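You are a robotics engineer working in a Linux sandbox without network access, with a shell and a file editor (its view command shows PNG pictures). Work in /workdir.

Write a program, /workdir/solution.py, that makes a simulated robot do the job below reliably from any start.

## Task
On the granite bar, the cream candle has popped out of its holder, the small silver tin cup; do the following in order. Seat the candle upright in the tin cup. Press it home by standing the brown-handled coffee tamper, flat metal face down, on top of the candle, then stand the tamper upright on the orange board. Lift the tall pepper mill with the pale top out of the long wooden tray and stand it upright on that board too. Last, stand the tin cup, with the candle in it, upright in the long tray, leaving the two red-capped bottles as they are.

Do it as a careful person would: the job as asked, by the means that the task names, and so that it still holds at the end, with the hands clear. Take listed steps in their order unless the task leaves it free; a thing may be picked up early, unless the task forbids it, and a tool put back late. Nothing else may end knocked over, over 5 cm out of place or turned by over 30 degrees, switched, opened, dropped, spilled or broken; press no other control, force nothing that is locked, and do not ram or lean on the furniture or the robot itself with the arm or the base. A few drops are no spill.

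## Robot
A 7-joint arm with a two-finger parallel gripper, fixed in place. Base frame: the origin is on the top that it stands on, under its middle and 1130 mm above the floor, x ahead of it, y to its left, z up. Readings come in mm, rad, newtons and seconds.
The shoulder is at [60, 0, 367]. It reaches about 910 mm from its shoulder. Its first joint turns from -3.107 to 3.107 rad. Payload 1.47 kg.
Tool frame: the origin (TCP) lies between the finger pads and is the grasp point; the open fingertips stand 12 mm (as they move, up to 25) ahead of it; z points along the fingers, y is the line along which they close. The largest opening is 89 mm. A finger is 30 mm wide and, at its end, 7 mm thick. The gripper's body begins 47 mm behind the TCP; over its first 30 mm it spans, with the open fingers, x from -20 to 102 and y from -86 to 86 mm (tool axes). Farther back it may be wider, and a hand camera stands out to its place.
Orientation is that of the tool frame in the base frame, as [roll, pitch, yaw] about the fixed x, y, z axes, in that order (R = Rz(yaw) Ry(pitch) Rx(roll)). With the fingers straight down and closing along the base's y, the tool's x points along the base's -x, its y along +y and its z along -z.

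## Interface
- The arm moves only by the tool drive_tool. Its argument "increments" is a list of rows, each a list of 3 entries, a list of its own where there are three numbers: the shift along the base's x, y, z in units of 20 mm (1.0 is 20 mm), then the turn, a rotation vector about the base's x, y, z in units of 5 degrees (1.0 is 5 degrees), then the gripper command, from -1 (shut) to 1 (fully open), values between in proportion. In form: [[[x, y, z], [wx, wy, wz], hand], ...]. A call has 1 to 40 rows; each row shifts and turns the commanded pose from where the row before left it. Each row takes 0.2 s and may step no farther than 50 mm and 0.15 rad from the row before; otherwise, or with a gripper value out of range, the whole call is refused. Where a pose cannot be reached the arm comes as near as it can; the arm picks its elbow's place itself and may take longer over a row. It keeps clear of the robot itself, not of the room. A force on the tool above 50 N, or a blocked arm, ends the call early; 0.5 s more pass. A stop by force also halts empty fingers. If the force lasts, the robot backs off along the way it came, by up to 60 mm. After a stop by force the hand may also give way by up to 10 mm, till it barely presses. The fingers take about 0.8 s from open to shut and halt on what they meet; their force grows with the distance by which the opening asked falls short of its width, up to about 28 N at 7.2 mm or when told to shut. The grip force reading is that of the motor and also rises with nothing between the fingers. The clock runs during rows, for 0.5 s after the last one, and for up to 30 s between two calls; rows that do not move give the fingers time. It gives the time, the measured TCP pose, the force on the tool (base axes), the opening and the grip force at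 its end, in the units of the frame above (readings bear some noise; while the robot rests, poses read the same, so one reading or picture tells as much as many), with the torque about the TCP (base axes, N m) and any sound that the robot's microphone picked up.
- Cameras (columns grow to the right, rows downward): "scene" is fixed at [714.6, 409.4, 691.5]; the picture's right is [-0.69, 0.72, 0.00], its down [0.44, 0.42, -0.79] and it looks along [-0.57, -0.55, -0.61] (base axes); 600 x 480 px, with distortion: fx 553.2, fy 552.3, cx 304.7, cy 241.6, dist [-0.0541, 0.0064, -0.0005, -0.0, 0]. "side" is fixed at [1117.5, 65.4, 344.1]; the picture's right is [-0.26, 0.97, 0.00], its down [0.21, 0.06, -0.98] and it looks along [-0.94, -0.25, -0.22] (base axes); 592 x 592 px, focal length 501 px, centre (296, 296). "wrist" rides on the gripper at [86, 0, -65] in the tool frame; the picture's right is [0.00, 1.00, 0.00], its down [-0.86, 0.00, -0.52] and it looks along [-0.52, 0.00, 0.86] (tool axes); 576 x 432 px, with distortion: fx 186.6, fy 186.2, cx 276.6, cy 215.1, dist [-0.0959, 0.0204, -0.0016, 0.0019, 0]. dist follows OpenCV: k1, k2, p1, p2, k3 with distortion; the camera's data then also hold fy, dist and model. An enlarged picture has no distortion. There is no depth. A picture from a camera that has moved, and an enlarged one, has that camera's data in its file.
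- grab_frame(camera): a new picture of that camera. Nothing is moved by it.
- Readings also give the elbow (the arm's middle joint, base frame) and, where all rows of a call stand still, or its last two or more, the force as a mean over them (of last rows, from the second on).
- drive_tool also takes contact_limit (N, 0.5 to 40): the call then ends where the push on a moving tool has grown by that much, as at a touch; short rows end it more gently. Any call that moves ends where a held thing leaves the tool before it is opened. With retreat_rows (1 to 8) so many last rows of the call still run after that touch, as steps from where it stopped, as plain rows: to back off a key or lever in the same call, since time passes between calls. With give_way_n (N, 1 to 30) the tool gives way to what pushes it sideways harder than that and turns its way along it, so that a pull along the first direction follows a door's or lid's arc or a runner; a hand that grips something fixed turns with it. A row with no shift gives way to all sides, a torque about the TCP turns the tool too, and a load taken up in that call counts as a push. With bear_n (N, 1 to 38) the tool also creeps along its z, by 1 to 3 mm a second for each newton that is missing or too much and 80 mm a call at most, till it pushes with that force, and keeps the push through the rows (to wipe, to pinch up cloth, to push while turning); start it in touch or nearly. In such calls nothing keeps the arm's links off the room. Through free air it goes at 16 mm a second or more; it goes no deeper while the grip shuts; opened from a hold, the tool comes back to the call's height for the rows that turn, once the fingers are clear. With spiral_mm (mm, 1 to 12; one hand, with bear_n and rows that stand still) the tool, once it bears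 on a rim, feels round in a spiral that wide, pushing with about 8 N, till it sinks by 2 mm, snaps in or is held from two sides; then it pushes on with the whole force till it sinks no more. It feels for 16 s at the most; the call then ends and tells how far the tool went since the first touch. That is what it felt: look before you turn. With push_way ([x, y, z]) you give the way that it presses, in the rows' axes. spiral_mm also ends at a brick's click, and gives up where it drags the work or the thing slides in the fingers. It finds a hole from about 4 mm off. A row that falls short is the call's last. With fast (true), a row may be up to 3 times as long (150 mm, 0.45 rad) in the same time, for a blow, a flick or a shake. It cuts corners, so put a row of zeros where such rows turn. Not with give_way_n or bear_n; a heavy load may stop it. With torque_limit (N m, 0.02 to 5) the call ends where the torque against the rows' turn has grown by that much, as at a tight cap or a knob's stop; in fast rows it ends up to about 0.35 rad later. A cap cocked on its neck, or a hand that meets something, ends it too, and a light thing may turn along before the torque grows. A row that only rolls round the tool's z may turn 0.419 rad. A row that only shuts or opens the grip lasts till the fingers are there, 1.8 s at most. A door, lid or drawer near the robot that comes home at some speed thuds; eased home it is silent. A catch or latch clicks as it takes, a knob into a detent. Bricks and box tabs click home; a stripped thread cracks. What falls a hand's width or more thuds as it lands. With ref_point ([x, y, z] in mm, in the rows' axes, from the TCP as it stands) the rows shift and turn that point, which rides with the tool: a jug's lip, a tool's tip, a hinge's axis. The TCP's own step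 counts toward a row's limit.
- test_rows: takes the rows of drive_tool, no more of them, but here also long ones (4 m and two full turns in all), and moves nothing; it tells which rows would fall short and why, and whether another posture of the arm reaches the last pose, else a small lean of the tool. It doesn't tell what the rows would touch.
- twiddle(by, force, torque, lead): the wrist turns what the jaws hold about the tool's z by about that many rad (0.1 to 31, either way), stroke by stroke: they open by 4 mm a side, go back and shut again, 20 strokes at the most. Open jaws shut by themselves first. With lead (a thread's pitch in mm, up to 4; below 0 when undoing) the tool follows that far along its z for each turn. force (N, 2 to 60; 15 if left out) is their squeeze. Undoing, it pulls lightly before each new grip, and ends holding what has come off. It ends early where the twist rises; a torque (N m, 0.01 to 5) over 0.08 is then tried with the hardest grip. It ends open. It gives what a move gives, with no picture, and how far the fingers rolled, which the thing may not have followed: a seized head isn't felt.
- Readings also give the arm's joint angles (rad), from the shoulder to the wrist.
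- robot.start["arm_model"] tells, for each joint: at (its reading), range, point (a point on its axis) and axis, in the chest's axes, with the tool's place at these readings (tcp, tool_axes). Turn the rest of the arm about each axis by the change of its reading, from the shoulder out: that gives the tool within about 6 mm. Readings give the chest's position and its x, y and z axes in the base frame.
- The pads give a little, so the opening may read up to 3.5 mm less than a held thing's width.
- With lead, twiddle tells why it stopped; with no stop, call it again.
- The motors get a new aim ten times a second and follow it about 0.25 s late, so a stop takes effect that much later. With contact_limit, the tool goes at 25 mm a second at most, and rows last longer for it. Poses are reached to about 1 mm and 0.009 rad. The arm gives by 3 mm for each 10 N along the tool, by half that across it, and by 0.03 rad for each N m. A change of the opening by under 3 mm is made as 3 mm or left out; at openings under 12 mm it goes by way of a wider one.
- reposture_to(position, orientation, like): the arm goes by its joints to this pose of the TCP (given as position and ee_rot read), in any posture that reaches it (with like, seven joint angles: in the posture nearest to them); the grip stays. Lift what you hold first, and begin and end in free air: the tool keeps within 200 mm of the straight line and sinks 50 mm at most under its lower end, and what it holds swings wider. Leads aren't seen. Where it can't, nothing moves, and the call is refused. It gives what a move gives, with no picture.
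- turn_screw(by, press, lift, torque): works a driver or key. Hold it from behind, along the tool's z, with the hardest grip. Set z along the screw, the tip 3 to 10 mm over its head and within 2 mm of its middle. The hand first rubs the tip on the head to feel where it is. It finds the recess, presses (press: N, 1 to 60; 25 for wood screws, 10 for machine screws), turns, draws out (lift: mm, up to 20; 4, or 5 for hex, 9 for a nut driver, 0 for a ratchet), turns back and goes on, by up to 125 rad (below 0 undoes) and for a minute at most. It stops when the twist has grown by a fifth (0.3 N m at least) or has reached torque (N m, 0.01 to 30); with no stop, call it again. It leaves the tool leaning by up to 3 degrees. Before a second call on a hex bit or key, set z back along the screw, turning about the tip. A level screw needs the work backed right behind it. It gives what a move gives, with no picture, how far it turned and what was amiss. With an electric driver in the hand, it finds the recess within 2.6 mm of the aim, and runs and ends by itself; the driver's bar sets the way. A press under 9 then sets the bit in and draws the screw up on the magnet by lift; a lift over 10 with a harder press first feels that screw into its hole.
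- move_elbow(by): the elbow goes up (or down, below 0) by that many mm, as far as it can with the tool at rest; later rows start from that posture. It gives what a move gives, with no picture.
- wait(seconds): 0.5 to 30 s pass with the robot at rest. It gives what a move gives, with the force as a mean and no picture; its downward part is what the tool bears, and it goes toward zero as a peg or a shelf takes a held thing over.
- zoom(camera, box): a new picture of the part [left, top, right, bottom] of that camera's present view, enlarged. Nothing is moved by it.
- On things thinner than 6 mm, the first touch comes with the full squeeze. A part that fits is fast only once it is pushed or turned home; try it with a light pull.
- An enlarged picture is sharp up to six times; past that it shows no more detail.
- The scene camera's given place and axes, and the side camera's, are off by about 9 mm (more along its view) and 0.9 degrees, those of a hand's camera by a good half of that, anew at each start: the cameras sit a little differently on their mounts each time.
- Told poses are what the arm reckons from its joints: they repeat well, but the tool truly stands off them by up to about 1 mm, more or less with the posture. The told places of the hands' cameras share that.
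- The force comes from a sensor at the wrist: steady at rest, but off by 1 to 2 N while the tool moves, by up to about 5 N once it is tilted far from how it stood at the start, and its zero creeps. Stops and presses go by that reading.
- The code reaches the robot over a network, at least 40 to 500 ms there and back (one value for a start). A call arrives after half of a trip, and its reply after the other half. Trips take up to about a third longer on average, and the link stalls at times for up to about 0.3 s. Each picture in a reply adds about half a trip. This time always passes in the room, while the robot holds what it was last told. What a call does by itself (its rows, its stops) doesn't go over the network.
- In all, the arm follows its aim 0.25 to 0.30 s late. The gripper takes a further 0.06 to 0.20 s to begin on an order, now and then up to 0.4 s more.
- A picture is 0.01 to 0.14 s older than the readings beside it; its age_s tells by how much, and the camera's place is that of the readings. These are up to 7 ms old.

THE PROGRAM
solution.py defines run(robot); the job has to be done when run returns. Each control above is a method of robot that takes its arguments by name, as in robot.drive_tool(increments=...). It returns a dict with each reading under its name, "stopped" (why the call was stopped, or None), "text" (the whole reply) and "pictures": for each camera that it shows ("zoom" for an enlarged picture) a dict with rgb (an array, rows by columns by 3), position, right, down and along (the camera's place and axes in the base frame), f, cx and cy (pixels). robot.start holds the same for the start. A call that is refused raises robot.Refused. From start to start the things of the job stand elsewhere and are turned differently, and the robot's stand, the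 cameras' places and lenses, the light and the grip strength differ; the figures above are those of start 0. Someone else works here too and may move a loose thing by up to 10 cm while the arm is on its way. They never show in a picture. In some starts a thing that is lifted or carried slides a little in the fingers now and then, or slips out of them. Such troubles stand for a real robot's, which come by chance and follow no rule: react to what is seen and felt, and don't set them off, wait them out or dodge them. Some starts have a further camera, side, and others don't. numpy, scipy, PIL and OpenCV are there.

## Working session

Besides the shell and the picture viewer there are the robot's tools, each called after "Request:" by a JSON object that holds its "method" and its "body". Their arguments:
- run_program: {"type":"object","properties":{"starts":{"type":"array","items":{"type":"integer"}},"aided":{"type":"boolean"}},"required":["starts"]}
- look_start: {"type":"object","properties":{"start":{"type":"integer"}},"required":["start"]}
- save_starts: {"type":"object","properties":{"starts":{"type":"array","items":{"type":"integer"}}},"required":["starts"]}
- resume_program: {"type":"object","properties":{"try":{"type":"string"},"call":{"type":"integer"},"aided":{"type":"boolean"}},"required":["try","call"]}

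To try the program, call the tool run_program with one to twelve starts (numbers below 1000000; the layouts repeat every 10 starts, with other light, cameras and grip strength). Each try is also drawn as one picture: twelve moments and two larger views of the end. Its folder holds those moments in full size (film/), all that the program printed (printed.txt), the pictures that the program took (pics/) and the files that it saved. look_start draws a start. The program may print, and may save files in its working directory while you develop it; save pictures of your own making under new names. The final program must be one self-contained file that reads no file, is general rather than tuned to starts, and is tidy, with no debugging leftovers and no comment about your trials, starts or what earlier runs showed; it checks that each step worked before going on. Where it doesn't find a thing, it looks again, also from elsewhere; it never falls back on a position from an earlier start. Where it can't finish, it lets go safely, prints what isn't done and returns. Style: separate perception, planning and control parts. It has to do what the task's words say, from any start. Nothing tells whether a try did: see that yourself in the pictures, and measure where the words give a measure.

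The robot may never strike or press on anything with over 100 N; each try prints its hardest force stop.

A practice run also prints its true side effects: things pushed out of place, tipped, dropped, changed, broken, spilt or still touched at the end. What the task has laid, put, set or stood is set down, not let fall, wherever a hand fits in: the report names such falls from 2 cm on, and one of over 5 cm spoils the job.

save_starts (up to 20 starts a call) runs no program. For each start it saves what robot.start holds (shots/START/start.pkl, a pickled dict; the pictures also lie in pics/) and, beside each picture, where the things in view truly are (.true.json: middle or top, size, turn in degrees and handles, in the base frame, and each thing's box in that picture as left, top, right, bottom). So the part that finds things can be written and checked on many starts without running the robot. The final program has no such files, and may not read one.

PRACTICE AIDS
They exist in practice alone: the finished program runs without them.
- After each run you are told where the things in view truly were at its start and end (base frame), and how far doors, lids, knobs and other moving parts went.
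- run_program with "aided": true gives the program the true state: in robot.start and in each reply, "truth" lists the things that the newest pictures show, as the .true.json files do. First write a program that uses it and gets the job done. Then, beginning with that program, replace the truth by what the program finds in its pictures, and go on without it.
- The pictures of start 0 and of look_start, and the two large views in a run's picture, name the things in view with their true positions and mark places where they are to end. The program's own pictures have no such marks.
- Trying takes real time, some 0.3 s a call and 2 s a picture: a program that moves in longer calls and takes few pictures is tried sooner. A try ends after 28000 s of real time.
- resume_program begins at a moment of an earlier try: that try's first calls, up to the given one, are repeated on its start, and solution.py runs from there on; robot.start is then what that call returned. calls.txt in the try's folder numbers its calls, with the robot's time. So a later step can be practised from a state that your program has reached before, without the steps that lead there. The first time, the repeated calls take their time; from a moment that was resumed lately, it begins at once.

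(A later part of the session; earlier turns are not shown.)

View /workdir/tmp/scene0.png

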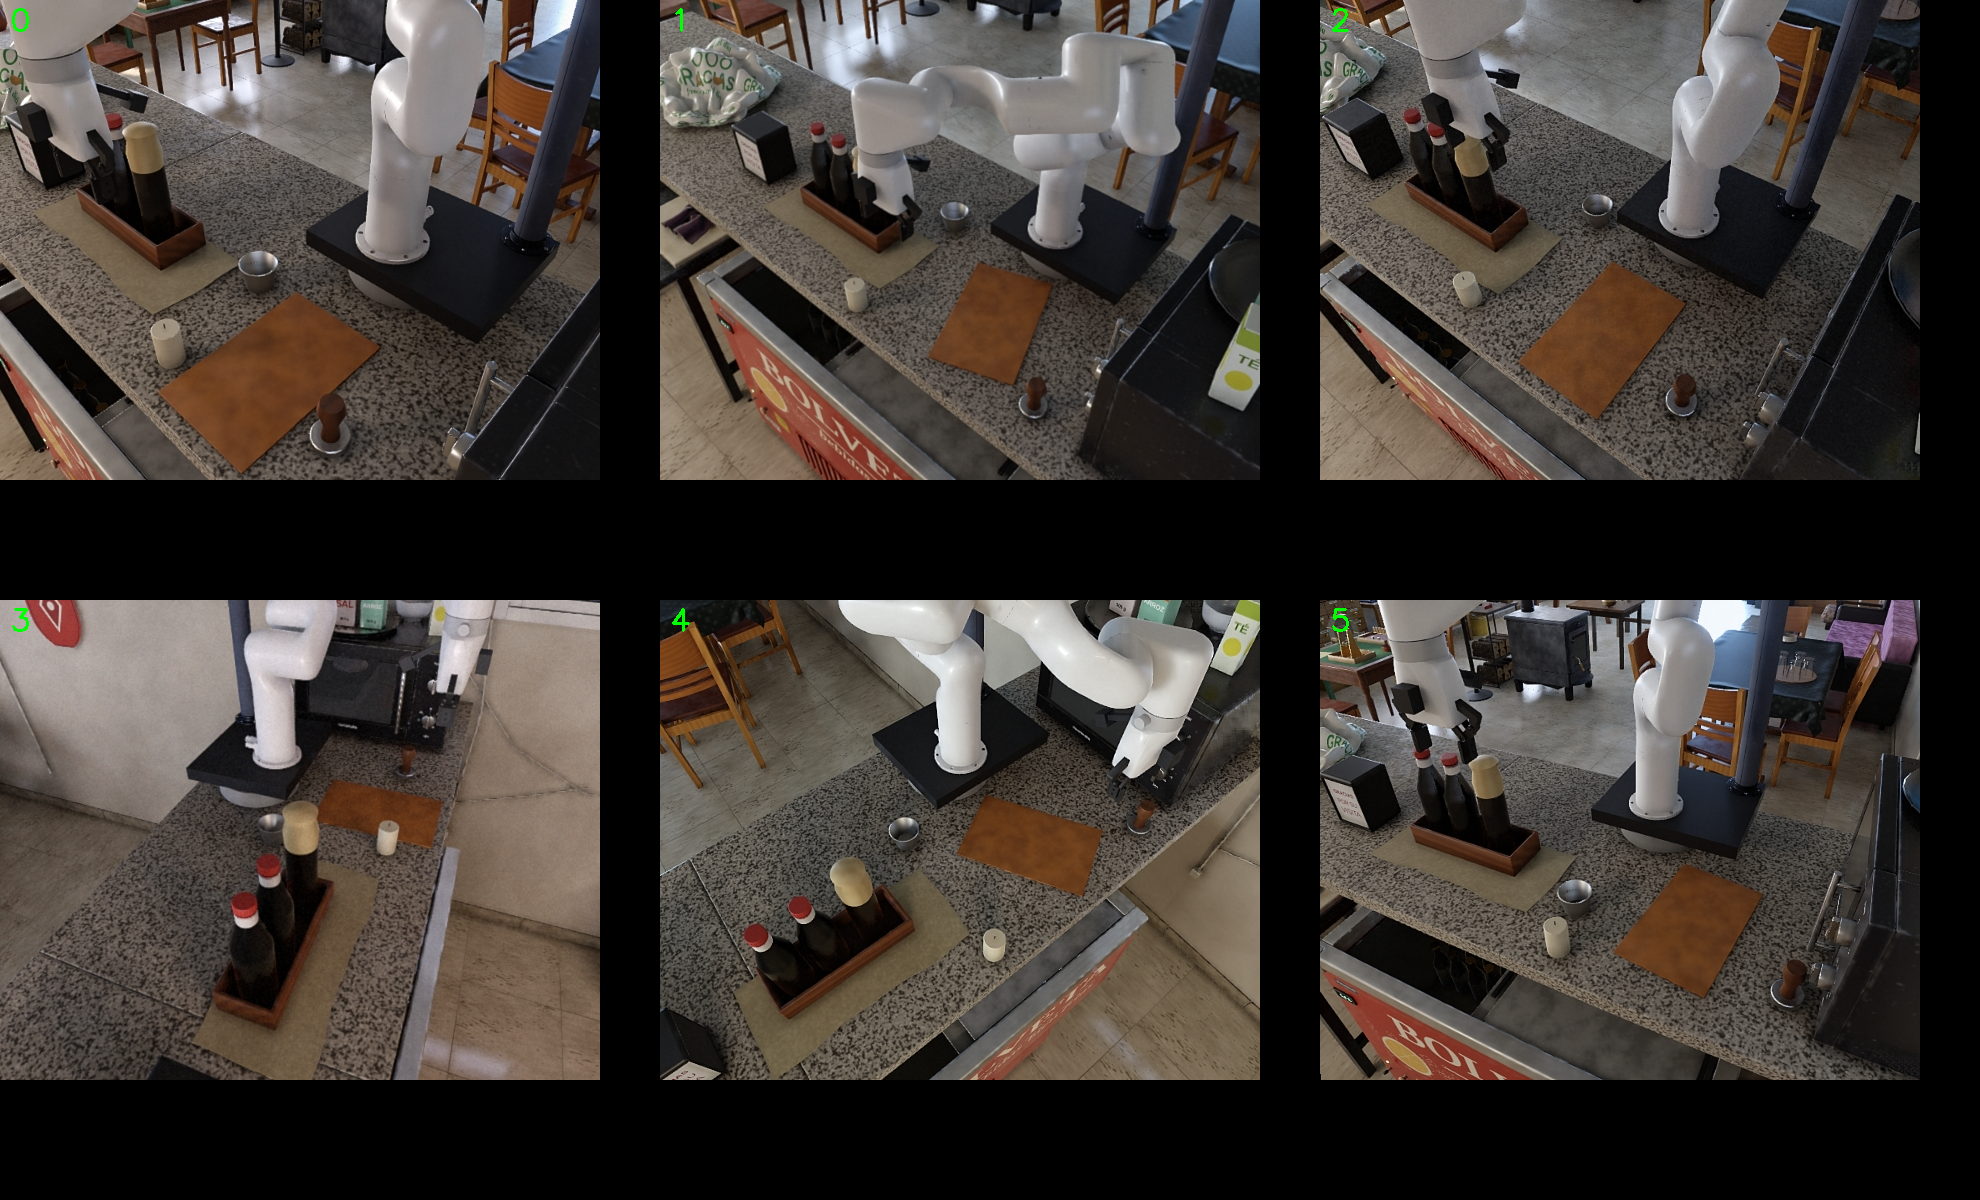

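View /workdir/tmp/scene1.png

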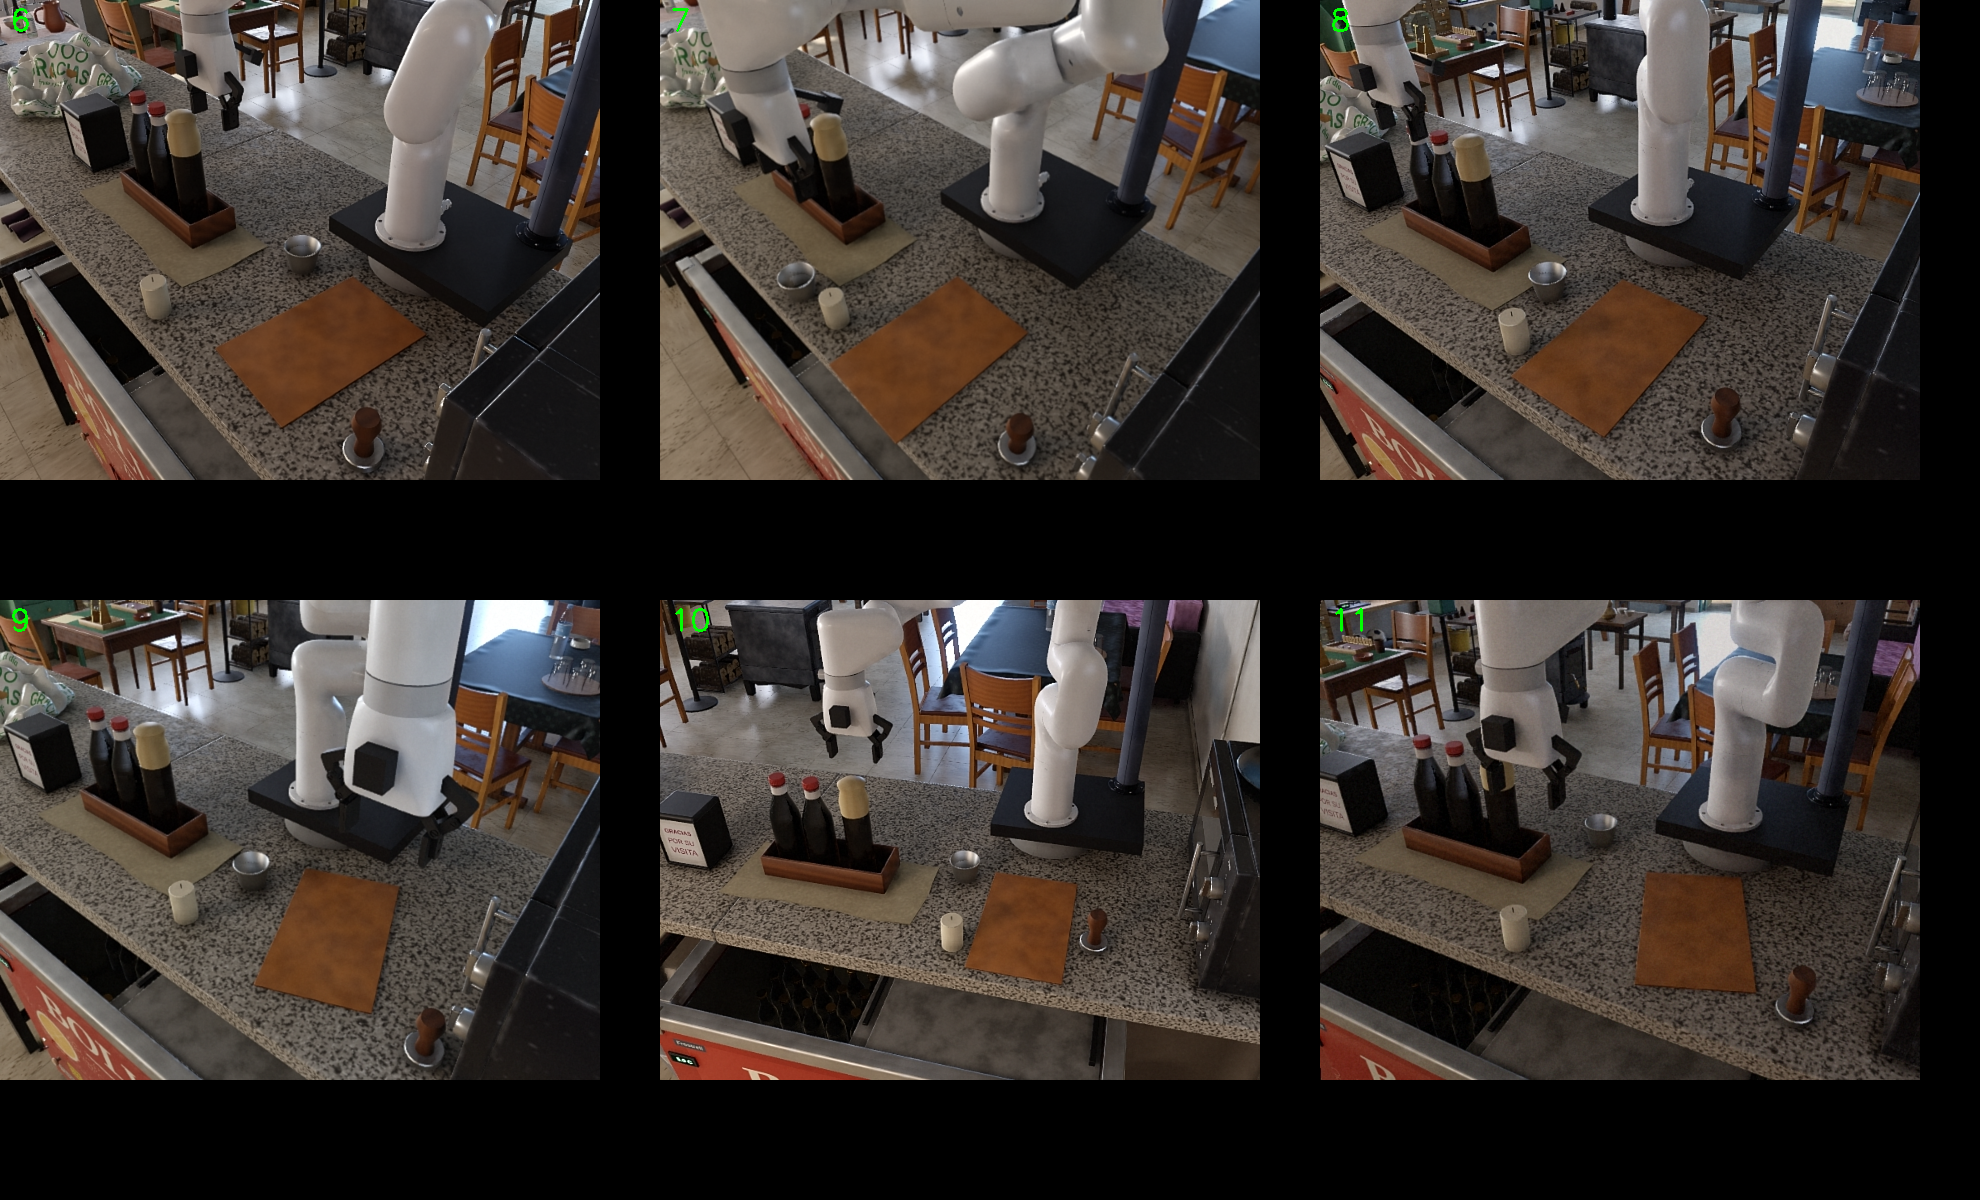

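View /workdir/tmp/side0.png

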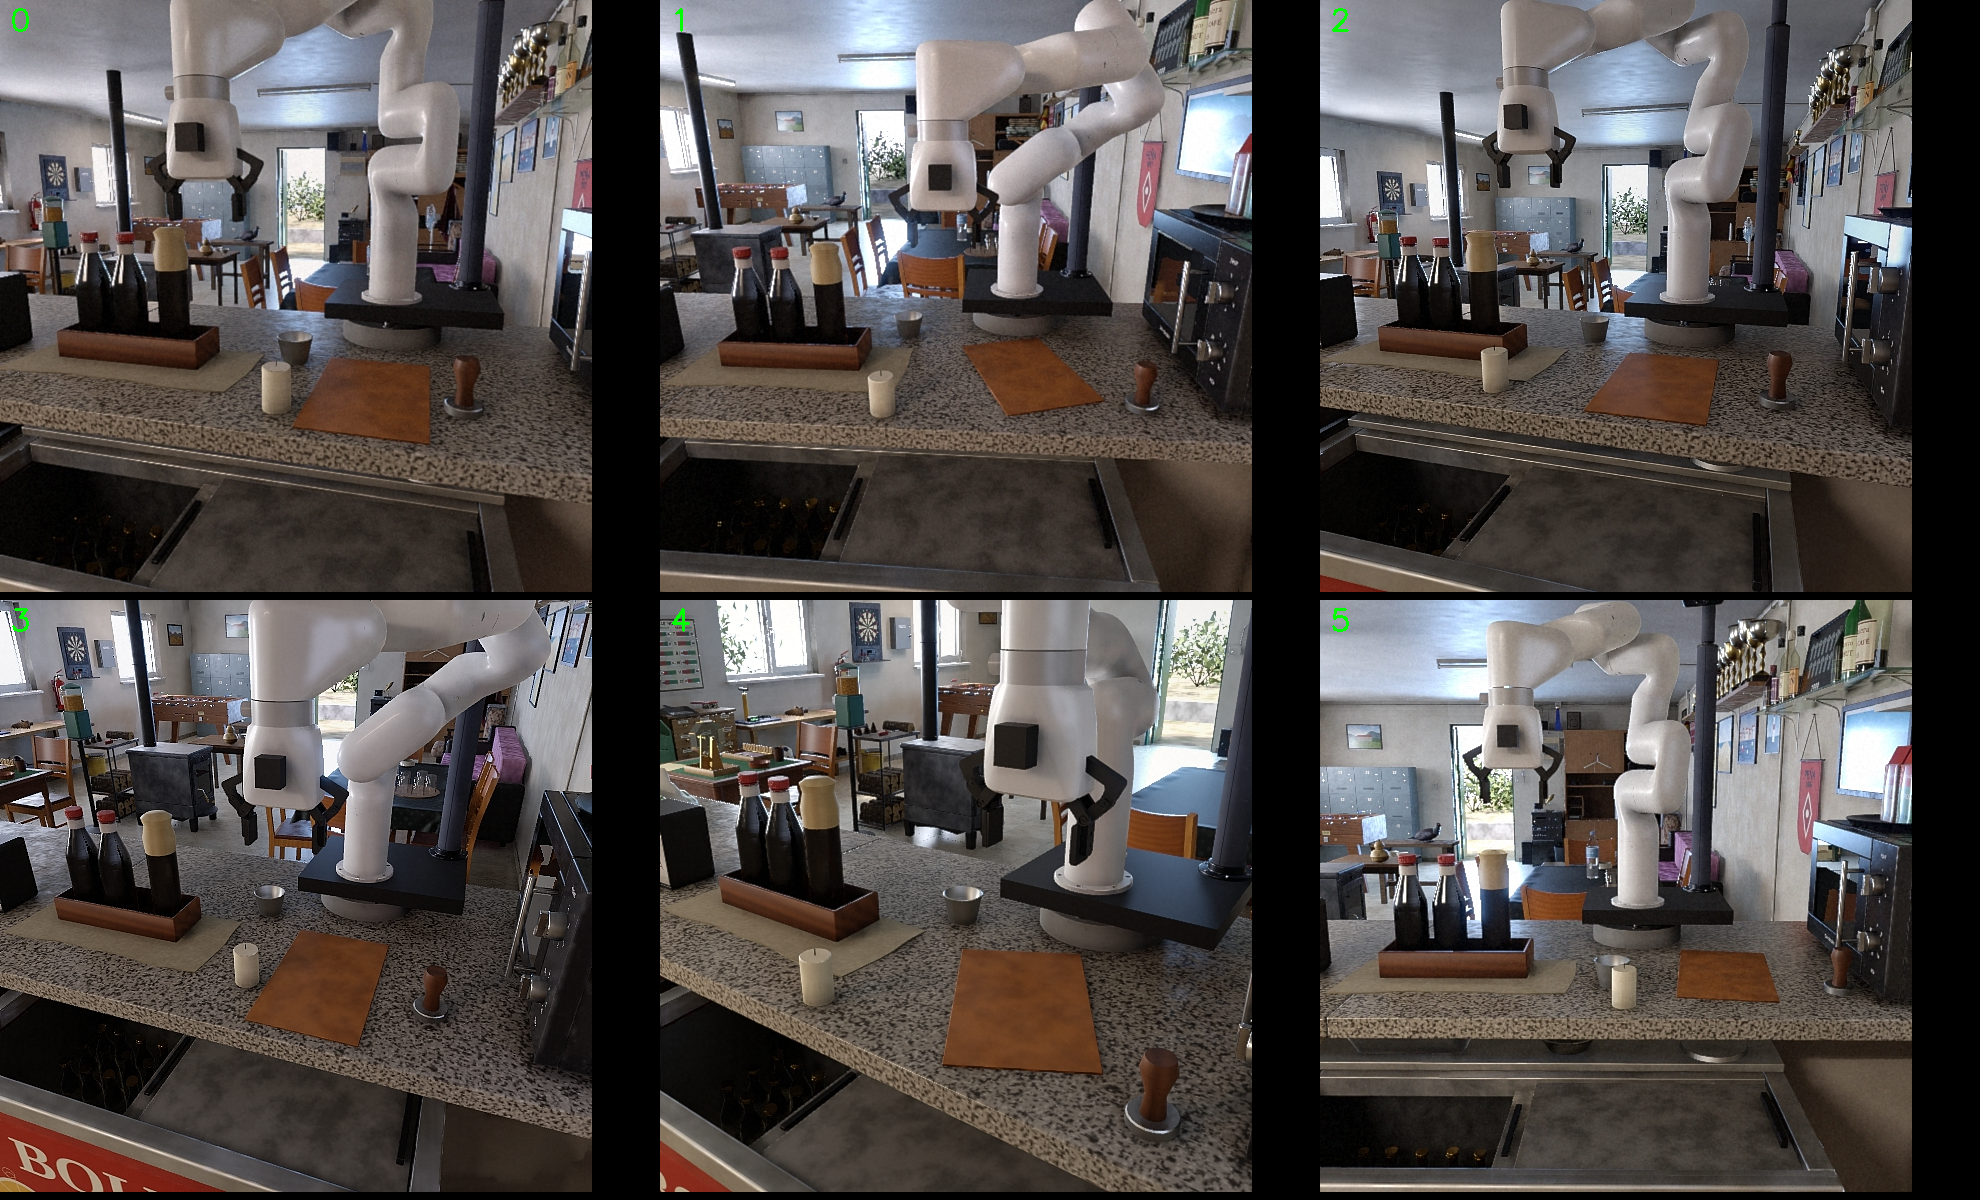

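```bash
cd /workdir; python3 -c "
import json,glob,pickle
for s in range(20):
    T={}
    for f in glob.glob(f'shots/{s}/pics/*.true.json'):
        for t in json.load(open(f))['things']:
            T[(t['name'],tuple(t['centre']))]=t
    d=pickle.load(open(f'shots/{s}/start.pkl','rb'))
    print('==',s,d['chest position'],d['chest axes'][0],d['arm_model']['point'][0],d['ee_rot'])
    for k in sorted(T):
        t=T[k]; print('  ',t['name'],t['centre'],t.get('size'),t.get('yaw'),t.get('foot_top_z'))
"
```

```text
== 0 [0.1, -0.1, 366.9] [1.0, 0.0004, 0.0] [60.0, 0.0, 0.0] [-3.141, 0.0, 3.141]
   candle [435.0, -144.0, 35.0] [44.0, 44.0, 70.0] -54.0 [0.0, 70.0]
   orange board [340.0, -10.0, 2.0] [190.0, 300.0, 4.0] 90.0 [0.0, 4.0]
   pepper pot [271.0, -400.0, 136.0] [64.0, 64.0, 247.0] 90.0 [12.0, 260.0]
   straw mat [301.0, -468.0, 2.0] None None None
   tamper [371.0, 135.0, 43.0] [57.0, 57.0, 85.0] 56.0 [0.0, 85.0]
   tin cup [219.0, -171.0, 25.0] [70.0, 67.0, 51.0] -12.0 [0.0, 51.0]
   vinegar bottle [271.0, -575.0, 130.0] [68.0, 68.0, 235.0] -143.0 [12.0, 248.0]
   vinegar bottle [271.0, -495.0, 130.0] [68.0, 68.0, 235.0] -105.0 [12.0, 248.0]
   wooden tray [270.0, -480.0, 31.0] [300.0, 110.0, 55.0] 90.0 [3.0, 59.0]
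== 1 [-0.1, 0.1, 367.2] [1.0, 0.0004, 0.0] [60.0, 0.0, 0.0] [-3.14, 0.002, -3.14]
   candle [466.0, -248.0, 35.0] [44.0, 44.0, 70.0] 126.0 [0.0, 70.0]
   orange board [294.0, 11.0, 2.0] [190.0, 300.0, 4.0] -71.0 [0.0, 4.0]
   pepper pot [271.0, -400.0, 136.0] [64.0, 64.0, 247.0] 90.0 [12.0, 260.0]
   tamper [418.0, 211.0, 43.0] [57.0, 57.0, 85.0] 102.0 [0.0, 85.0]
   tin cup [118.0, -263.0, 25.0] [70.0, 67.0, 51.0] 137.0 [0.0, 51.0]
   vinegar bottle [271.0, -495.0, 130.0] [68.0, 68.0, 235.0] -105.0 [12.0, 248.0]
   wooden tray [270.0, -480.0, 31.0] [300.0, 110.0, 55.0] 90.0 [3.0, 59.0]
== 2 [-0.1, -0.1, 367.0] [1.0, 0.0, 0.0] [60.0, 0.0, 0.0] [3.141, 0.0, -3.138]
   candle [442.0, -283.0, 35.0] [44.0, 44.0, 70.0] -21.0 [0.0, 70.0]
   orange board [340.0, -10.0, 2.0] [190.0, 300.0, 4.0] 90.0 [0.0, 4.0]
   pepper pot [271.0, -400.0, 136.0] [64.0, 64.0, 247.0] 90.0 [12.0, 260.0]
   straw mat [301.0, -468.0, 2.0] None None None
   tamper [377.0, 188.0, 43.0] [57.0, 57.0, 85.0] -125.0 [0.0, 85.0]
   tin cup [108.0, -209.0, 25.0] [70.0, 67.0, 51.0] 178.0 [0.0, 51.0]
   vinegar bottle [271.0, -575.0, 130.0] [68.0, 68.0, 235.0] -143.0 [12.0, 248.0]
   vinegar bottle [271.0, -495.0, 130.0] [68.0, 68.0, 235.0] -105.0 [12.0, 248.0]
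   wooden tray [270.0, -480.0, 31.0] [300.0, 110.0, 55.0] 90.0 [3.0, 59.0]
== 3 [-0.3, 0.1, 367.0] [1.0, 0.0004, 0.0] [60.0, 0.0, 0.0] [-3.142, 0.0, -3.14]
   candle [391.0, -143.0, 35.0] [44.0, 44.0, 70.0] -54.0 [0.0, 70.0]
   microwave power dial [398.0, 321.0, 212.0] None None None
   microwave timer dial [398.0, 321.0, 106.0] None None None
   orange board [340.0, -10.0, 2.0] [190.0, 300.0, 4.0] 90.0 [0.0, 4.0]
   pepper pot [274.0, -374.0, 136.0] [64.0, 64.0, 247.0] -93.0 [12.0, 259.0]
   tamper [371.0, 182.0, 43.0] [57.0, 57.0, 85.0] 143.0 [0.0, 85.0]
   tin cup [132.0, -199.0, 25.0] [70.0, 67.0, 51.0] 60.0 [0.0, 51.0]
   wooden tray [270.0, -480.0, 31.0] [300.0, 110.0, 55.0] 90.0 [3.0, 58.0]
== 4 [0.0, 0.0, 366.9] [1.0, 0.0004, 0.0] [60.0, 0.0, 0.0] [-3.141, 0.002, -3.142]
   candle [462.0, -231.0, 35.0] [44.0, 44.0, 70.0] -142.0 [0.0, 70.0]
   microwave door [159.0, 348.0, 154.0] None None None
   microwave power dial [398.0, 321.0, 212.0] None None None
   microwave timer dial [398.0, 321.0, 106.0] None None None
   orange board [310.0, 10.0, 2.0] [190.0, 300.0, 4.0] -61.0 [0.0, 4.0]
   pepper pot [271.0, -400.0, 136.0] [64.0, 64.0, 247.0] 90.0 [12.0, 260.0]
   tamper [439.0, 240.0, 43.0] [57.0, 57.0, 85.0] 75.0 [0.0, 85.0]
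   tea box [365.0, 500.0, 375.0] [52.0, 52.0, 160.0] 10.0 [295.0, 455.0]
   tin cup [123.0, -215.0, 25.0] [70.0, 67.0, 51.0] -8.0 [0.0, 51.0]
   wooden tray [270.0, -480.0, 31.0] [300.0, 110.0, 55.0] 90.0 [3.0, 59.0]
== 5 [0.1, 0.1, 366.9] [1.0, 0.0004, 0.0] [60.0, 0.0, 0.0] [3.142, 0.0, -3.14]
   candle [455.0, -35.0, 35.0] [44.0, 44.0, 70.0] 132.0 [0.0, 70.0]
   orange board [282.0, 175.0, 2.0] [190.0, 300.0, 4.0] 83.0 [0.0, 4.0]
   pepper pot [271.0, -300.0, 136.0] [64.0, 64.0, 247.0] 90.0 [12.0, 260.0]
   straw mat [301.0, -368.0, 2.0] None None None
   tamper [380.0, 380.0, 43.0] [57.0, 57.0, 85.0] -55.0 [0.0, 85.0]
   tin cup [347.0, -58.0, 25.0] [70.0, 67.0, 51.0] 41.0 [0.0, 51.0]
   vinegar bottle [271.0, -475.0, 130.0] [68.0, 68.0, 235.0] -143.0 [12.0, 248.0]
   vinegar bottle [271.0, -395.0, 130.0] [68.0, 68.0, 235.0] -105.0 [12.0, 248.0]
   wooden tray [270.0, -380.0, 31.0] [300.0, 110.0, 55.0] 90.0 [3.0, 59.0]
== 6 [-0.1, 0.1, 367.0] [1.0, 0.0004, 0.0] [60.0, 0.0, 0.0] [-3.141, 0.003, 3.138]
   candle [465.0, -220.0, 35.0] [44.0, 44.0, 70.0] 107.0 [0.0, 70.0]
   orange board [300.0, 26.0, 2.0] [190.0, 300.0, 4.0] -94.0 [0.0, 4.0]
   pepper pot [271.0, -400.0, 136.0] [64.0, 64.0, 247.0] 90.0 [12.0, 260.0]
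   straw mat [301.0, -468.0, 2.0] None None None
   tamper [400.0, 214.0, 43.0] [57.0, 57.0, 85.0] -135.0 [0.0, 85.0]
   tin cup [192.0, -146.0, 25.0] [70.0, 67.0, 51.0] -100.0 [0.0, 51.0]
   vinegar bottle [271.0, -575.0, 130.0] [68.0, 68.0, 235.0] -143.0 [12.0, 248.0]
   vinegar bottle [271.0, -495.0, 130.0] [68.0, 68.0, 235.0] -105.0 [12.0, 248.0]
   wooden tray [270.0, -480.0, 31.0] [300.0, 110.0, 55.0] 90.0 [3.0, 59.0]
== 7 [0.2, -0.0, 366.7] [1.0, 0.0004, 0.0] [60.0, 0.0, 0.0] [-3.141, 0.0, 3.14]
   candle [450.0, -80.0, 35.0] [44.0, 44.0, 70.0] 90.0 [0.0, 70.0]
   orange board [371.0, 89.0, 2.0] [190.0, 300.0, 4.0] -92.0 [0.0, 4.0]
   pepper pot [271.0, -300.0, 136.0] [64.0, 64.0, 247.0] 90.0 [12.0, 260.0]
   straw mat [301.0, -368.0, 2.0] None None None
   tamper [401.0, 313.0, 43.0] [57.0, 57.0, 85.0] 59.0 [0.0, 85.0]
   tin cup [461.0, -187.0, 25.0] [70.0, 67.0, 51.0] -41.0 [0.0, 51.0]
   vinegar bottle [271.0, -395.0, 130.0] [68.0, 68.0, 235.0] -105.0 [12.0, 248.0]
   wooden tray [270.0, -380.0, 31.0] [300.0, 110.0, 55.0] 90.0 [3.0, 59.0]
== 8 [0.0, -0.1, 366.8] [1.0, 0.0004, 0.0] [60.0, 0.0, 0.0] [-3.142, 0.0, -3.14]
   candle [436.0, -45.0, 35.0] [44.0, 44.0, 70.0] 154.0 [0.0, 70.0]
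   napkin dispenser [290.0, -725.0, 75.0] [104.0, 120.0, 150.0] 0.0 [0.0, 150.0]
   orange board [340.0, 90.0, 2.0] [190.0, 300.0, 4.0] 90.0 [0.0, 4.0]
   pepper pot [271.0, -300.0, 136.0] [64.0, 64.0, 247.0] 90.0 [12.0, 260.0]
   straw mat [301.0, -368.0, 2.0] None None None
   tamper [390.0, 316.0, 43.0] [57.0, 57.0, 85.0] 131.0 [0.0, 85.0]
   tin cup [302.0, -95.0, 25.0] [70.0, 67.0, 51.0] -176.0 [0.0, 51.0]
   vinegar bottle [271.0, -475.0, 130.0] [68.0, 68.0, 235.0] -143.0 [12.0, 248.0]
   vinegar bottle [271.0, -395.0, 130.0] [68.0, 68.0, 235.0] -105.0 [12.0, 248.0]
   wooden tray [270.0, -380.0, 31.0] [300.0, 110.0, 55.0] 90.0 [3.0, 59.0]
== 9 [-0.0, -0.0, 366.9] [1.0, 0.0004, 0.0] [60.0, 0.0, 0.0] [3.141, 0.0, -3.14]
   candle [417.0, -36.0, 35.0] [44.0, 44.0, 70.0] -32.0 [0.0, 70.0]
   dark plate [125.0, 640.0, 303.0] [250.0, 238.0, 17.0] 90.0 [295.0, 312.0]
   microwave door [159.0, 498.0, 154.0] None None None
   microwave power dial [398.0, 471.0, 212.0] None None None
   microwave timer dial [398.0, 471.0, 106.0] None None None
   orange board [284.0, 197.0, 2.0] [190.0, 300.0, 4.0] 111.0 [0.0, 4.0]
   pepper pot [271.0, -250.0, 136.0] [64.0, 64.0, 247.0] 90.0 [12.0, 260.0]
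   tamper [400.0, 431.0, 43.0] [57.0, 57.0, 85.0] 30.0 [0.0, 85.0]
   tin cup [273.0, -3.0, 25.0] [70.0, 67.0, 51.0] -9.0 [0.0, 51.0]
   wooden tray [270.0, -330.0, 31.0] [300.0, 110.0, 55.0] 90.0 [3.0, 59.0]
== 10 [-0.0, 0.0, 367.1] [1.0, 0.0004, 0.0] [60.0, 0.0, 0.0] [-3.142, 0.002, -3.141]
   candle [435.0, -144.0, 35.0] [44.0, 44.0, 70.0] -54.0 [0.0, 70.0]
   orange board [340.0, -10.0, 2.0] [190.0, 300.0, 4.0] 90.0 [0.0, 4.0]
   pepper pot [271.0, -400.0, 136.0] [64.0, 64.0, 247.0] 90.0 [12.0, 260.0]
   straw mat [301.0, -468.0, 2.0] None None None
   tamper [371.0, 135.0, 43.0] [57.0, 57.0, 85.0] 56.0 [0.0, 85.0]
   tin cup [219.0, -171.0, 25.0] [70.0, 67.0, 51.0] -12.0 [0.0, 51.0]
   vinegar bottle [271.0, -575.0, 130.0] [68.0, 68.0, 235.0] -143.0 [12.0, 248.0]
   vinegar bottle [271.0, -495.0, 130.0] [68.0, 68.0, 235.0] -105.0 [12.0, 248.0]
   wooden tray [270.0, -480.0, 31.0] [300.0, 110.0, 55.0] 90.0 [3.0, 59.0]
== 11 [0.1, -0.1, 367.0] [1.0, 0.0004, 0.0] [60.0, 0.0, 0.0] [-3.14, 0.002, -3.138]
   candle [466.0, -248.0, 35.0] [44.0, 44.0, 70.0] 126.0 [0.0, 70.0]
   orange board [294.0, 11.0, 2.0] [190.0, 300.0, 4.0] -71.0 [0.0, 4.0]
   pepper pot [271.0, -400.0, 136.0] [64.0, 64.0, 247.0] 90.0 [12.0, 260.0]
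   straw mat [301.0, -468.0, 2.0] None None None
   tamper [418.0, 211.0, 43.0] [57.0, 57.0, 85.0] 102.0 [0.0, 85.0]
   tin cup [118.0, -263.0, 25.0] [70.0, 67.0, 51.0] 137.0 [0.0, 51.0]
   vinegar bottle [271.0, -495.0, 130.0] [68.0, 68.0, 235.0] -105.0 [12.0, 248.0]
   wooden tray [270.0, -480.0, 31.0] [300.0, 110.0, 55.0] 90.0 [3.0, 59.0]
== 12 [0.0, 0.0, 367.1] [1.0, 0.0004, 0.0] [60.0, 0.0, 0.0] [3.141, 0.0, -3.14]
   candle [442.0, -283.0, 35.0] [44.0, 44.0, 70.0] -21.0 [0.0, 70.0]
   microwave power dial [398.0, 321.0, 212.0] None None None
   orange board [340.0, -10.0, 2.0] [190.0, 300.0, 4.0] 90.0 [0.0, 4.0]
   pepper pot [271.0, -400.0, 136.0] [64.0, 64.0, 247.0] 90.0 [12.0, 260.0]
   tamper [377.0, 188.0, 43.0] [57.0, 57.0, 85.0] -125.0 [0.0, 85.0]
   tin cup [108.0, -209.0, 25.0] [70.0, 67.0, 51.0] 178.0 [0.0, 51.0]
   wooden tray [270.0, -480.0, 31.0] [300.0, 110.0, 55.0] 90.0 [3.0, 59.0]
== 13 [-0.1, 0.1, 367.0] [1.0, 0.0004, 0.0] [60.0, 0.0, 0.0] [3.141, 0.0, -3.142]
   candle [391.0, -143.0, 35.0] [44.0, 44.0, 70.0] -54.0 [0.0, 70.0]
   microwave door [159.0, 348.0, 154.0] None None None
   microwave power dial [398.0, 321.0, 212.0] None None None
   microwave timer dial [398.0, 321.0, 106.0] None None None
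   orange board [340.0, -10.0, 2.0] [190.0, 300.0, 4.0] 90.0 [0.0, 4.0]
   pepper pot [274.0, -374.0, 136.0] [64.0, 64.0, 247.0] -93.0 [12.0, 259.0]
   tamper [371.0, 182.0, 43.0] [57.0, 57.0, 85.0] 143.0 [0.0, 85.0]
   tin cup [132.0, -199.0, 25.0] [70.0, 67.0, 51.0] 60.0 [0.0, 51.0]
   wooden tray [270.0, -480.0, 31.0] [300.0, 110.0, 55.0] 90.0 [3.0, 58.0]
== 14 [0.1, -0.1, 367.0] [1.0, 0.0004, 0.0] [60.0, 0.0, 0.0] [-3.14, 0.0, -3.142]
   candle [462.0, -231.0, 35.0] [44.0, 44.0, 70.0] -142.0 [0.0, 70.0]
   microwave power dial [398.0, 321.0, 212.0] None None None
   orange board [310.0, 10.0, 2.0] [190.0, 300.0, 4.0] -61.0 [0.0, 4.0]
   pepper pot [271.0, -400.0, 136.0] [64.0, 64.0, 247.0] 90.0 [12.0, 260.0]
   tamper [439.0, 240.0, 43.0] [57.0, 57.0, 85.0] 75.0 [0.0, 85.0]
   tin cup [123.0, -215.0, 25.0] [70.0, 67.0, 51.0] -8.0 [0.0, 51.0]
   wooden tray [270.0, -480.0, 31.0] [300.0, 110.0, 55.0] 90.0 [3.0, 59.0]
== 15 [0.1, -0.1, 367.0] [1.0, 0.0004, 0.0] [60.0, 0.0, 0.0] [3.142, 0.0, 3.141]
   candle [455.0, -35.0, 35.0] [44.0, 44.0, 70.0] 132.0 [0.0, 70.0]
   orange board [282.0, 175.0, 2.0] [190.0, 300.0, 4.0] 83.0 [0.0, 4.0]
   pepper pot [271.0, -300.0, 136.0] [64.0, 64.0, 247.0] 90.0 [12.0, 260.0]
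   straw mat [301.0, -368.0, 2.0] None None None
   tamper [380.0, 380.0, 43.0] [57.0, 57.0, 85.0] -55.0 [0.0, 85.0]
   tin cup [347.0, -58.0, 25.0] [70.0, 67.0, 51.0] 41.0 [0.0, 51.0]
   vinegar bottle [271.0, -475.0, 130.0] [68.0, 68.0, 235.0] -143.0 [12.0, 248.0]
   vinegar bottle [271.0, -395.0, 130.0] [68.0, 68.0, 235.0] -105.0 [12.0, 248.0]
   wooden tray [270.0, -380.0, 31.0] [300.0, 110.0, 55.0] 90.0 [3.0, 59.0]
== 16 [-0.0, -0.1, 366.9] [1.0, 0.0, 0.0] [60.0, 0.0, 0.0] [3.142, 0.0, -3.141]
   candle [465.0, -220.0, 35.0] [44.0, 44.0, 70.0] 107.0 [0.0, 70.0]
   orange board [300.0, 26.0, 2.0] [190.0, 300.0, 4.0] -94.0 [0.0, 4.0]
   pepper pot [271.0, -400.0, 136.0] [64.0, 64.0, 247.0] 90.0 [12.0, 260.0]
   straw mat [301.0, -468.0, 2.0] None None None
   tamper [400.0, 214.0, 43.0] [57.0, 57.0, 85.0] -135.0 [0.0, 85.0]
   tin cup [192.0, -146.0, 25.0] [70.0, 67.0, 51.0] -100.0 [0.0, 51.0]
   vinegar bottle [271.0, -575.0, 130.0] [68.0, 68.0, 235.0] -143.0 [12.0, 248.0]
   vinegar bottle [271.0, -495.0, 130.0] [68.0, 68.0, 235.0] -105.0 [12.0, 248.0]
   wooden tray [270.0, -480.0, 31.0] [300.0, 110.0, 55.0] 90.0 [3.0, 59.0]
== 17 [0.3, 0.1, 367.0] [1.0, 0.0004, 0.0] [60.0, 0.0, 0.0] [-3.141, 0.0, -3.142]
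   candle [450.0, -80.0, 35.0] [44.0, 44.0, 70.0] 90.0 [0.0, 70.0]
   orange board [371.0, 89.0, 2.0] [190.0, 300.0, 4.0] -92.0 [0.0, 4.0]
   pepper pot [271.0, -300.0, 136.0] [64.0, 64.0, 247.0] 90.0 [12.0, 260.0]
   tamper [401.0, 313.0, 43.0] [57.0, 57.0, 85.0] 59.0 [0.0, 85.0]
   tin cup [461.0, -187.0, 25.0] [70.0, 67.0, 51.0] -41.0 [0.0, 51.0]
   vinegar bottle [271.0, -395.0, 130.0] [68.0, 68.0, 235.0] -105.0 [12.0, 248.0]
   wooden tray [270.0, -380.0, 31.0] [300.0, 110.0, 55.0] 90.0 [3.0, 59.0]
== 18 [0.1, 0.1, 366.9] [1.0, 0.0004, 0.0] [60.0, 0.0, 0.0] [3.14, 0.0, -3.14]
   candle [436.0, -45.0, 35.0] [44.0, 44.0, 70.0] 154.0 [0.0, 70.0]
   orange board [340.0, 90.0, 2.0] [190.0, 300.0, 4.0] 90.0 [0.0, 4.0]
   pepper pot [271.0, -300.0, 136.0] [64.0, 64.0, 247.0] 90.0 [12.0, 260.0]
   straw mat [301.0, -368.0, 2.0] None None None
   tamper [390.0, 316.0, 43.0] [57.0, 57.0, 85.0] 131.0 [0.0, 85.0]
   tin cup [302.0, -95.0, 25.0] [70.0, 67.0, 51.0] -176.0 [0.0, 51.0]
   vinegar bottle [271.0, -475.0, 130.0] [68.0, 68.0, 235.0] -143.0 [12.0, 248.0]
   vinegar bottle [271.0, -395.0, 130.0] [68.0, 68.0, 235.0] -105.0 [12.0, 248.0]
   wooden tray [270.0, -380.0, 31.0] [300.0, 110.0, 55.0] 90.0 [3.0, 59.0]
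== 19 [-0.0, -0.2, 367.2] [1.0, 0.0004, 0.0] [60.0, 0.0, 0.0] [-3.14, -0.002, -3.14]
   candle [417.0, -36.0, 35.0] [44.0, 44.0, 70.0] -32.0 [0.0, 70.0]
   microwave power dial [398.0, 471.0, 212.0] None None None
   orange board [284.0, 197.0, 2.0] [190.0, 300.0, 4.0] 111.0 [0.0, 4.0]
   pepper pot [271.0, -250.0, 136.0] [64.0, 64.0, 247.0] 90.0 [12.0, 260.0]
   tamper [400.0, 431.0, 43.0] [57.0, 57.0, 85.0] 30.0 [0.0, 85.0]
   tin cup [273.0, -3.0, 25.0] [70.0, 67.0, 51.0] -9.0 [0.0, 51.0]
   wooden tray [270.0, -330.0, 31.0] [300.0, 110.0, 55.0] 90.0 [3.0, 59.0]
```

```bash
cd /workdir; python3 -c "
import pickle
for s in range(20):
    d=pickle.load(open(f'shots/{s}/start.pkl','rb'))
    w=d['pictures']['wrist']
    print(s,d['position'],d['joint angles'],d['elbow'],w['f'],w['cx'],w['dist'][0],list(d['pictures']))
"
cat > mlib.py <<'EOF'
import numpy as np, pickle, time
from scipy.spatial.transform import Rotation as Rot
DOWN=np.diag([-1.,1,-1])
def orient(yaw,lean=0):
    # yaw: heading of the side opposite the camera; lean>0: body leans to camera side
    return Rot.from_euler('z',yaw,degrees=True).as_matrix()@Rot.from_euler('y',-lean,degrees=True).as_matrix()@DOWN
class Arm:
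    def __init__(s,robot):
        s.r=robot; s.last=robot.start; s.grip=1.0; s.truth={}; s.up(robot.start)
    def up(s,rep):
        if 'position' in rep: s.last=rep
        for t in rep.get('truth',[]) or []:
            s.truth[t['name']]=t
        return rep
    @property
    def p(s): return np.array(s.last['position'])
    @property
    def R(s): return Rot.from_euler('xyz',s.last['ee_rot']).as_matrix()
    def move(s,p=None,R=None,step=30,rstep=0.12,**kw):
        p=s.p if p is None else np.array(p,float); R=s.R if R is None else R
        d=p-s.p; w=Rot.from_matrix(R@s.R.T).as_rotvec()
        n=int(max(1,np.ceil(np.linalg.norm(d)/step),np.ceil(np.linalg.norm(w)/rstep)))
        rows=[[list(d/n/20),list(np.degrees(w)/n/5),s.grip]]*n
        for i in range(0,n,40):
            rep=s.up(s.r.drive_tool(increments=rows[i:i+40],**kw))
            if rep['stopped']: break
        s.log('move',p)
        return rep
    def hand(s,g,n=1):
        s.grip=g
        rep=s.up(s.r.drive_tool(increments=[[[0,0,0],[0,0,0],g]]*n)); s.log('hand',g); return rep
    def log(s,*a):
        l=s.last
        print(*[np.round(x,1) if isinstance(x,np.ndarray) else x for x in a],'t',l['clock'],'p',l['position'],'F',l['ft_force'],'M',l['moment'],'w',l['grip_width'],l['gripper_force'],'stop',l['stopped'])
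EOF
cat mlib.py > solution.py; cat >> solution.py <<'EOF'
def proj(p,X):
    d=np.array(X)-p['position']; z=d@p['along']
    return np.array([p['cx']+p['f']*(d@p['right'])/z,p['cy']+p['f']*(d@p['down'])/z]),p['f']/z
def zoom(a,cam,X,half):
    p=a.r.grab_frame(camera=cam)['pictures'][cam] if cam=='wrist' else a.r.start['pictures'][cam]
    (u,v),k=proj(p,X); h=half*k
    rep=a.r.zoom(camera=cam,box=[int(u-h),int(v-h),int(u+h),int(v+h)])
    z=rep['pictures']['zoom']; print('zoom',cam,[int(u-h),int(v-h),int(u+h),int(v+h)],{k:(v if k!='rgb' else v.shape) for k,v in z.items()})
    return rep
def run(robot):
    a=Arm(robot)
    print(robot.start['truth'][:2])
    rep=a.move([400,-100,350]); print(rep['text'],rep.keys(),rep['pictures'].keys())
    T={k:np.array(v['centre']) for k,v in a.truth.items()}
    for n,h in [('candle',90),('tin cup',90),('tamper',90),('pepper pot',150)]:
        rep=zoom(a,'side',T[n],h)
    print(rep['text'],rep.keys())
    zoom(a,'side',a.p+[0,0,100],170)
    a.move(R=orient(-76))
    zoom(a,'side',a.p+[0,0,100],170)
    a.hand(-1)
    zoom(a,'side',a.p+[0,0,100],170)
    a.hand(1)
    a.move(R=orient(0))
    for n in ['candle','tin cup','tamper']:
        a.move([T[n][0]+20,T[n][1],170]); zoom(a,'wrist',T[n],70)
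    a.move([300,-200,330],orient(-90))
    a.move([271,-330,330]); zoom(a,'wrist',[270,-420,100],200)
    print(a.last['text'])
EOF
```

```text
0 [447.6, -243.3, 298.9] [-0.609, -0.009, 0.047, 2.135, 0.002, 1.016, 2.58] [102.0, -25.9, 660.1] 186.6 276.6 -0.0959 ['scene', 'wrist', 'side']
1 [442.3, -138.8, 306.0] [-1.895, -0.929, 1.229, 2.232, 0.871, 1.412, 2.096] [177.9, 197.2, 556.1] 186.6 276.6 -0.0959 ['scene', 'wrist', 'side']
2 [356.3, -246.9, 357.7] [-0.801, -0.302, 0.096, 2.26, 0.03, 1.183, 2.417] [38.1, 30.1, 661.9] 186.6 276.6 -0.0959 ['scene', 'wrist', 'side']
3 [460.7, -44.1, 314.8] [-1.62, -0.881, 1.203, 2.231, 0.819, 1.398, 2.365] [118.9, 211.1, 568.1] 186.6 276.6 -0.0959 ['scene', 'wrist', 'side']
4 [453.9, 93.0, 290.7] [1.573, -0.56, -1.208, 2.304, -0.581, 1.129, -2.443] [109.0, -140.2, 625.0] 186.6 276.6 -0.0959 ['scene', 'wrist', 'side']
5 [424.2, -226.8, 372.8] [-0.862, -0.168, 0.284, 2.082, 0.049, 1.22, 2.541] [71.9, 8.9, 663.9] 186.6 276.6 -0.0959 ['scene', 'wrist', 'side']
6 [254.6, -306.4, 283.0] [-1.11, -0.309, 0.099, 2.487, 0.04, 0.96, 2.107] [47.0, 37.0, 661.9] 186.6 276.6 -0.0959 ['scene', 'wrist', 'side']
7 [450.2, -105.9, 315.3] [-1.812, -0.939, 1.204, 2.22, 0.86, 1.445, 2.18] [161.0, 206.9, 555.1] 186.6 276.6 -0.0959 ['scene', 'wrist', 'side']
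8 [366.6, -352.6, 302.2] [-0.824, 0.017, -0.031, 2.094, 0.0, 1.028, 2.283] [97.9, -43.0, 659.0] 186.6 276.6 -0.0959 ['scene', 'wrist', 'side']
9 [414.6, 336.5, 354.1] [0.649, 0.047, 0.112, 1.908, -0.005, 1.187, -2.379] [108.9, 45.3, 657.0] 186.6 276.6 -0.0959 ['scene', 'wrist', 'side']
10 [249.6, -393.4, 312.4] [-1.161, -0.091, 0.037, 2.187, 0.005, 1.045, 2.016] [72.0, -23.0, 664.0] 186.6 276.6 -0.0959 ['scene', 'wrist', 'side']
11 [468.4, -195.5, 308.3] [-0.49, -0.037, 0.042, 2.14, 0.002, 1.038, 2.691] [97.9, -17.9, 662.1] 186.6 276.6 -0.0959 ['scene', 'wrist', 'side']
12 [451.2, -104.2, 285.8] [-1.813, -0.944, 1.267, 2.269, 0.908, 1.379, 2.166] [163.0, 210.1, 550.9] 186.6 276.6 -0.0959 ['scene', 'wrist', 'side']
13 [450.7, 106.1, 278.5] [1.59, -0.504, -1.223, 2.328, -0.545, 1.068, -2.445] [111.9, -124.9, 632.0] 186.6 276.6 -0.0959 ['scene', 'wrist', 'side']
14 [452.6, -96.0, 270.0] [-1.799, -0.956, 1.302, 2.293, 0.939, 1.349, 2.178] [162.1, 214.1, 547.1] 186.6 276.6 -0.0959 ['scene', 'wrist', 'side']
15 [316.8, -276.4, 301.8] [-0.92, -0.281, 0.093, 2.405, 0.03, 1.018, 2.293] [45.0, 28.1, 663.0] 186.6 276.6 -0.0959 ['scene', 'wrist', 'side']
16 [266.6, -450.1, 329.8] [-1.107, 0.084, -0.035, 1.934, 0.003, 1.122, 1.998] [92.9, -68.9, 654.9] 186.6 276.6 -0.0959 ['scene', 'wrist', 'side']
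17 [413.4, -123.9, 375.4] [-0.731, -0.372, 0.34, 2.248, 0.127, 1.248, 2.688] [27.1, 53.2, 658.1] 186.6 276.6 -0.0959 ['scene', 'wrist', 'side']
18 [392.8, -352.7, 353.0] [-0.826, 0.035, 0.01, 1.923, 0.0, 1.183, 2.325] [103.0, -46.0, 658.0] 186.6 276.6 -0.0959 ['scene', 'wrist', 'side']
19 [459.4, 53.3, 284.2] [1.499, -0.592, -1.232, 2.314, -0.62, 1.133, -2.517] [99.0, -151.9, 620.2] 186.6 276.6 -0.0959 ['scene', 'wrist', 'side']
```

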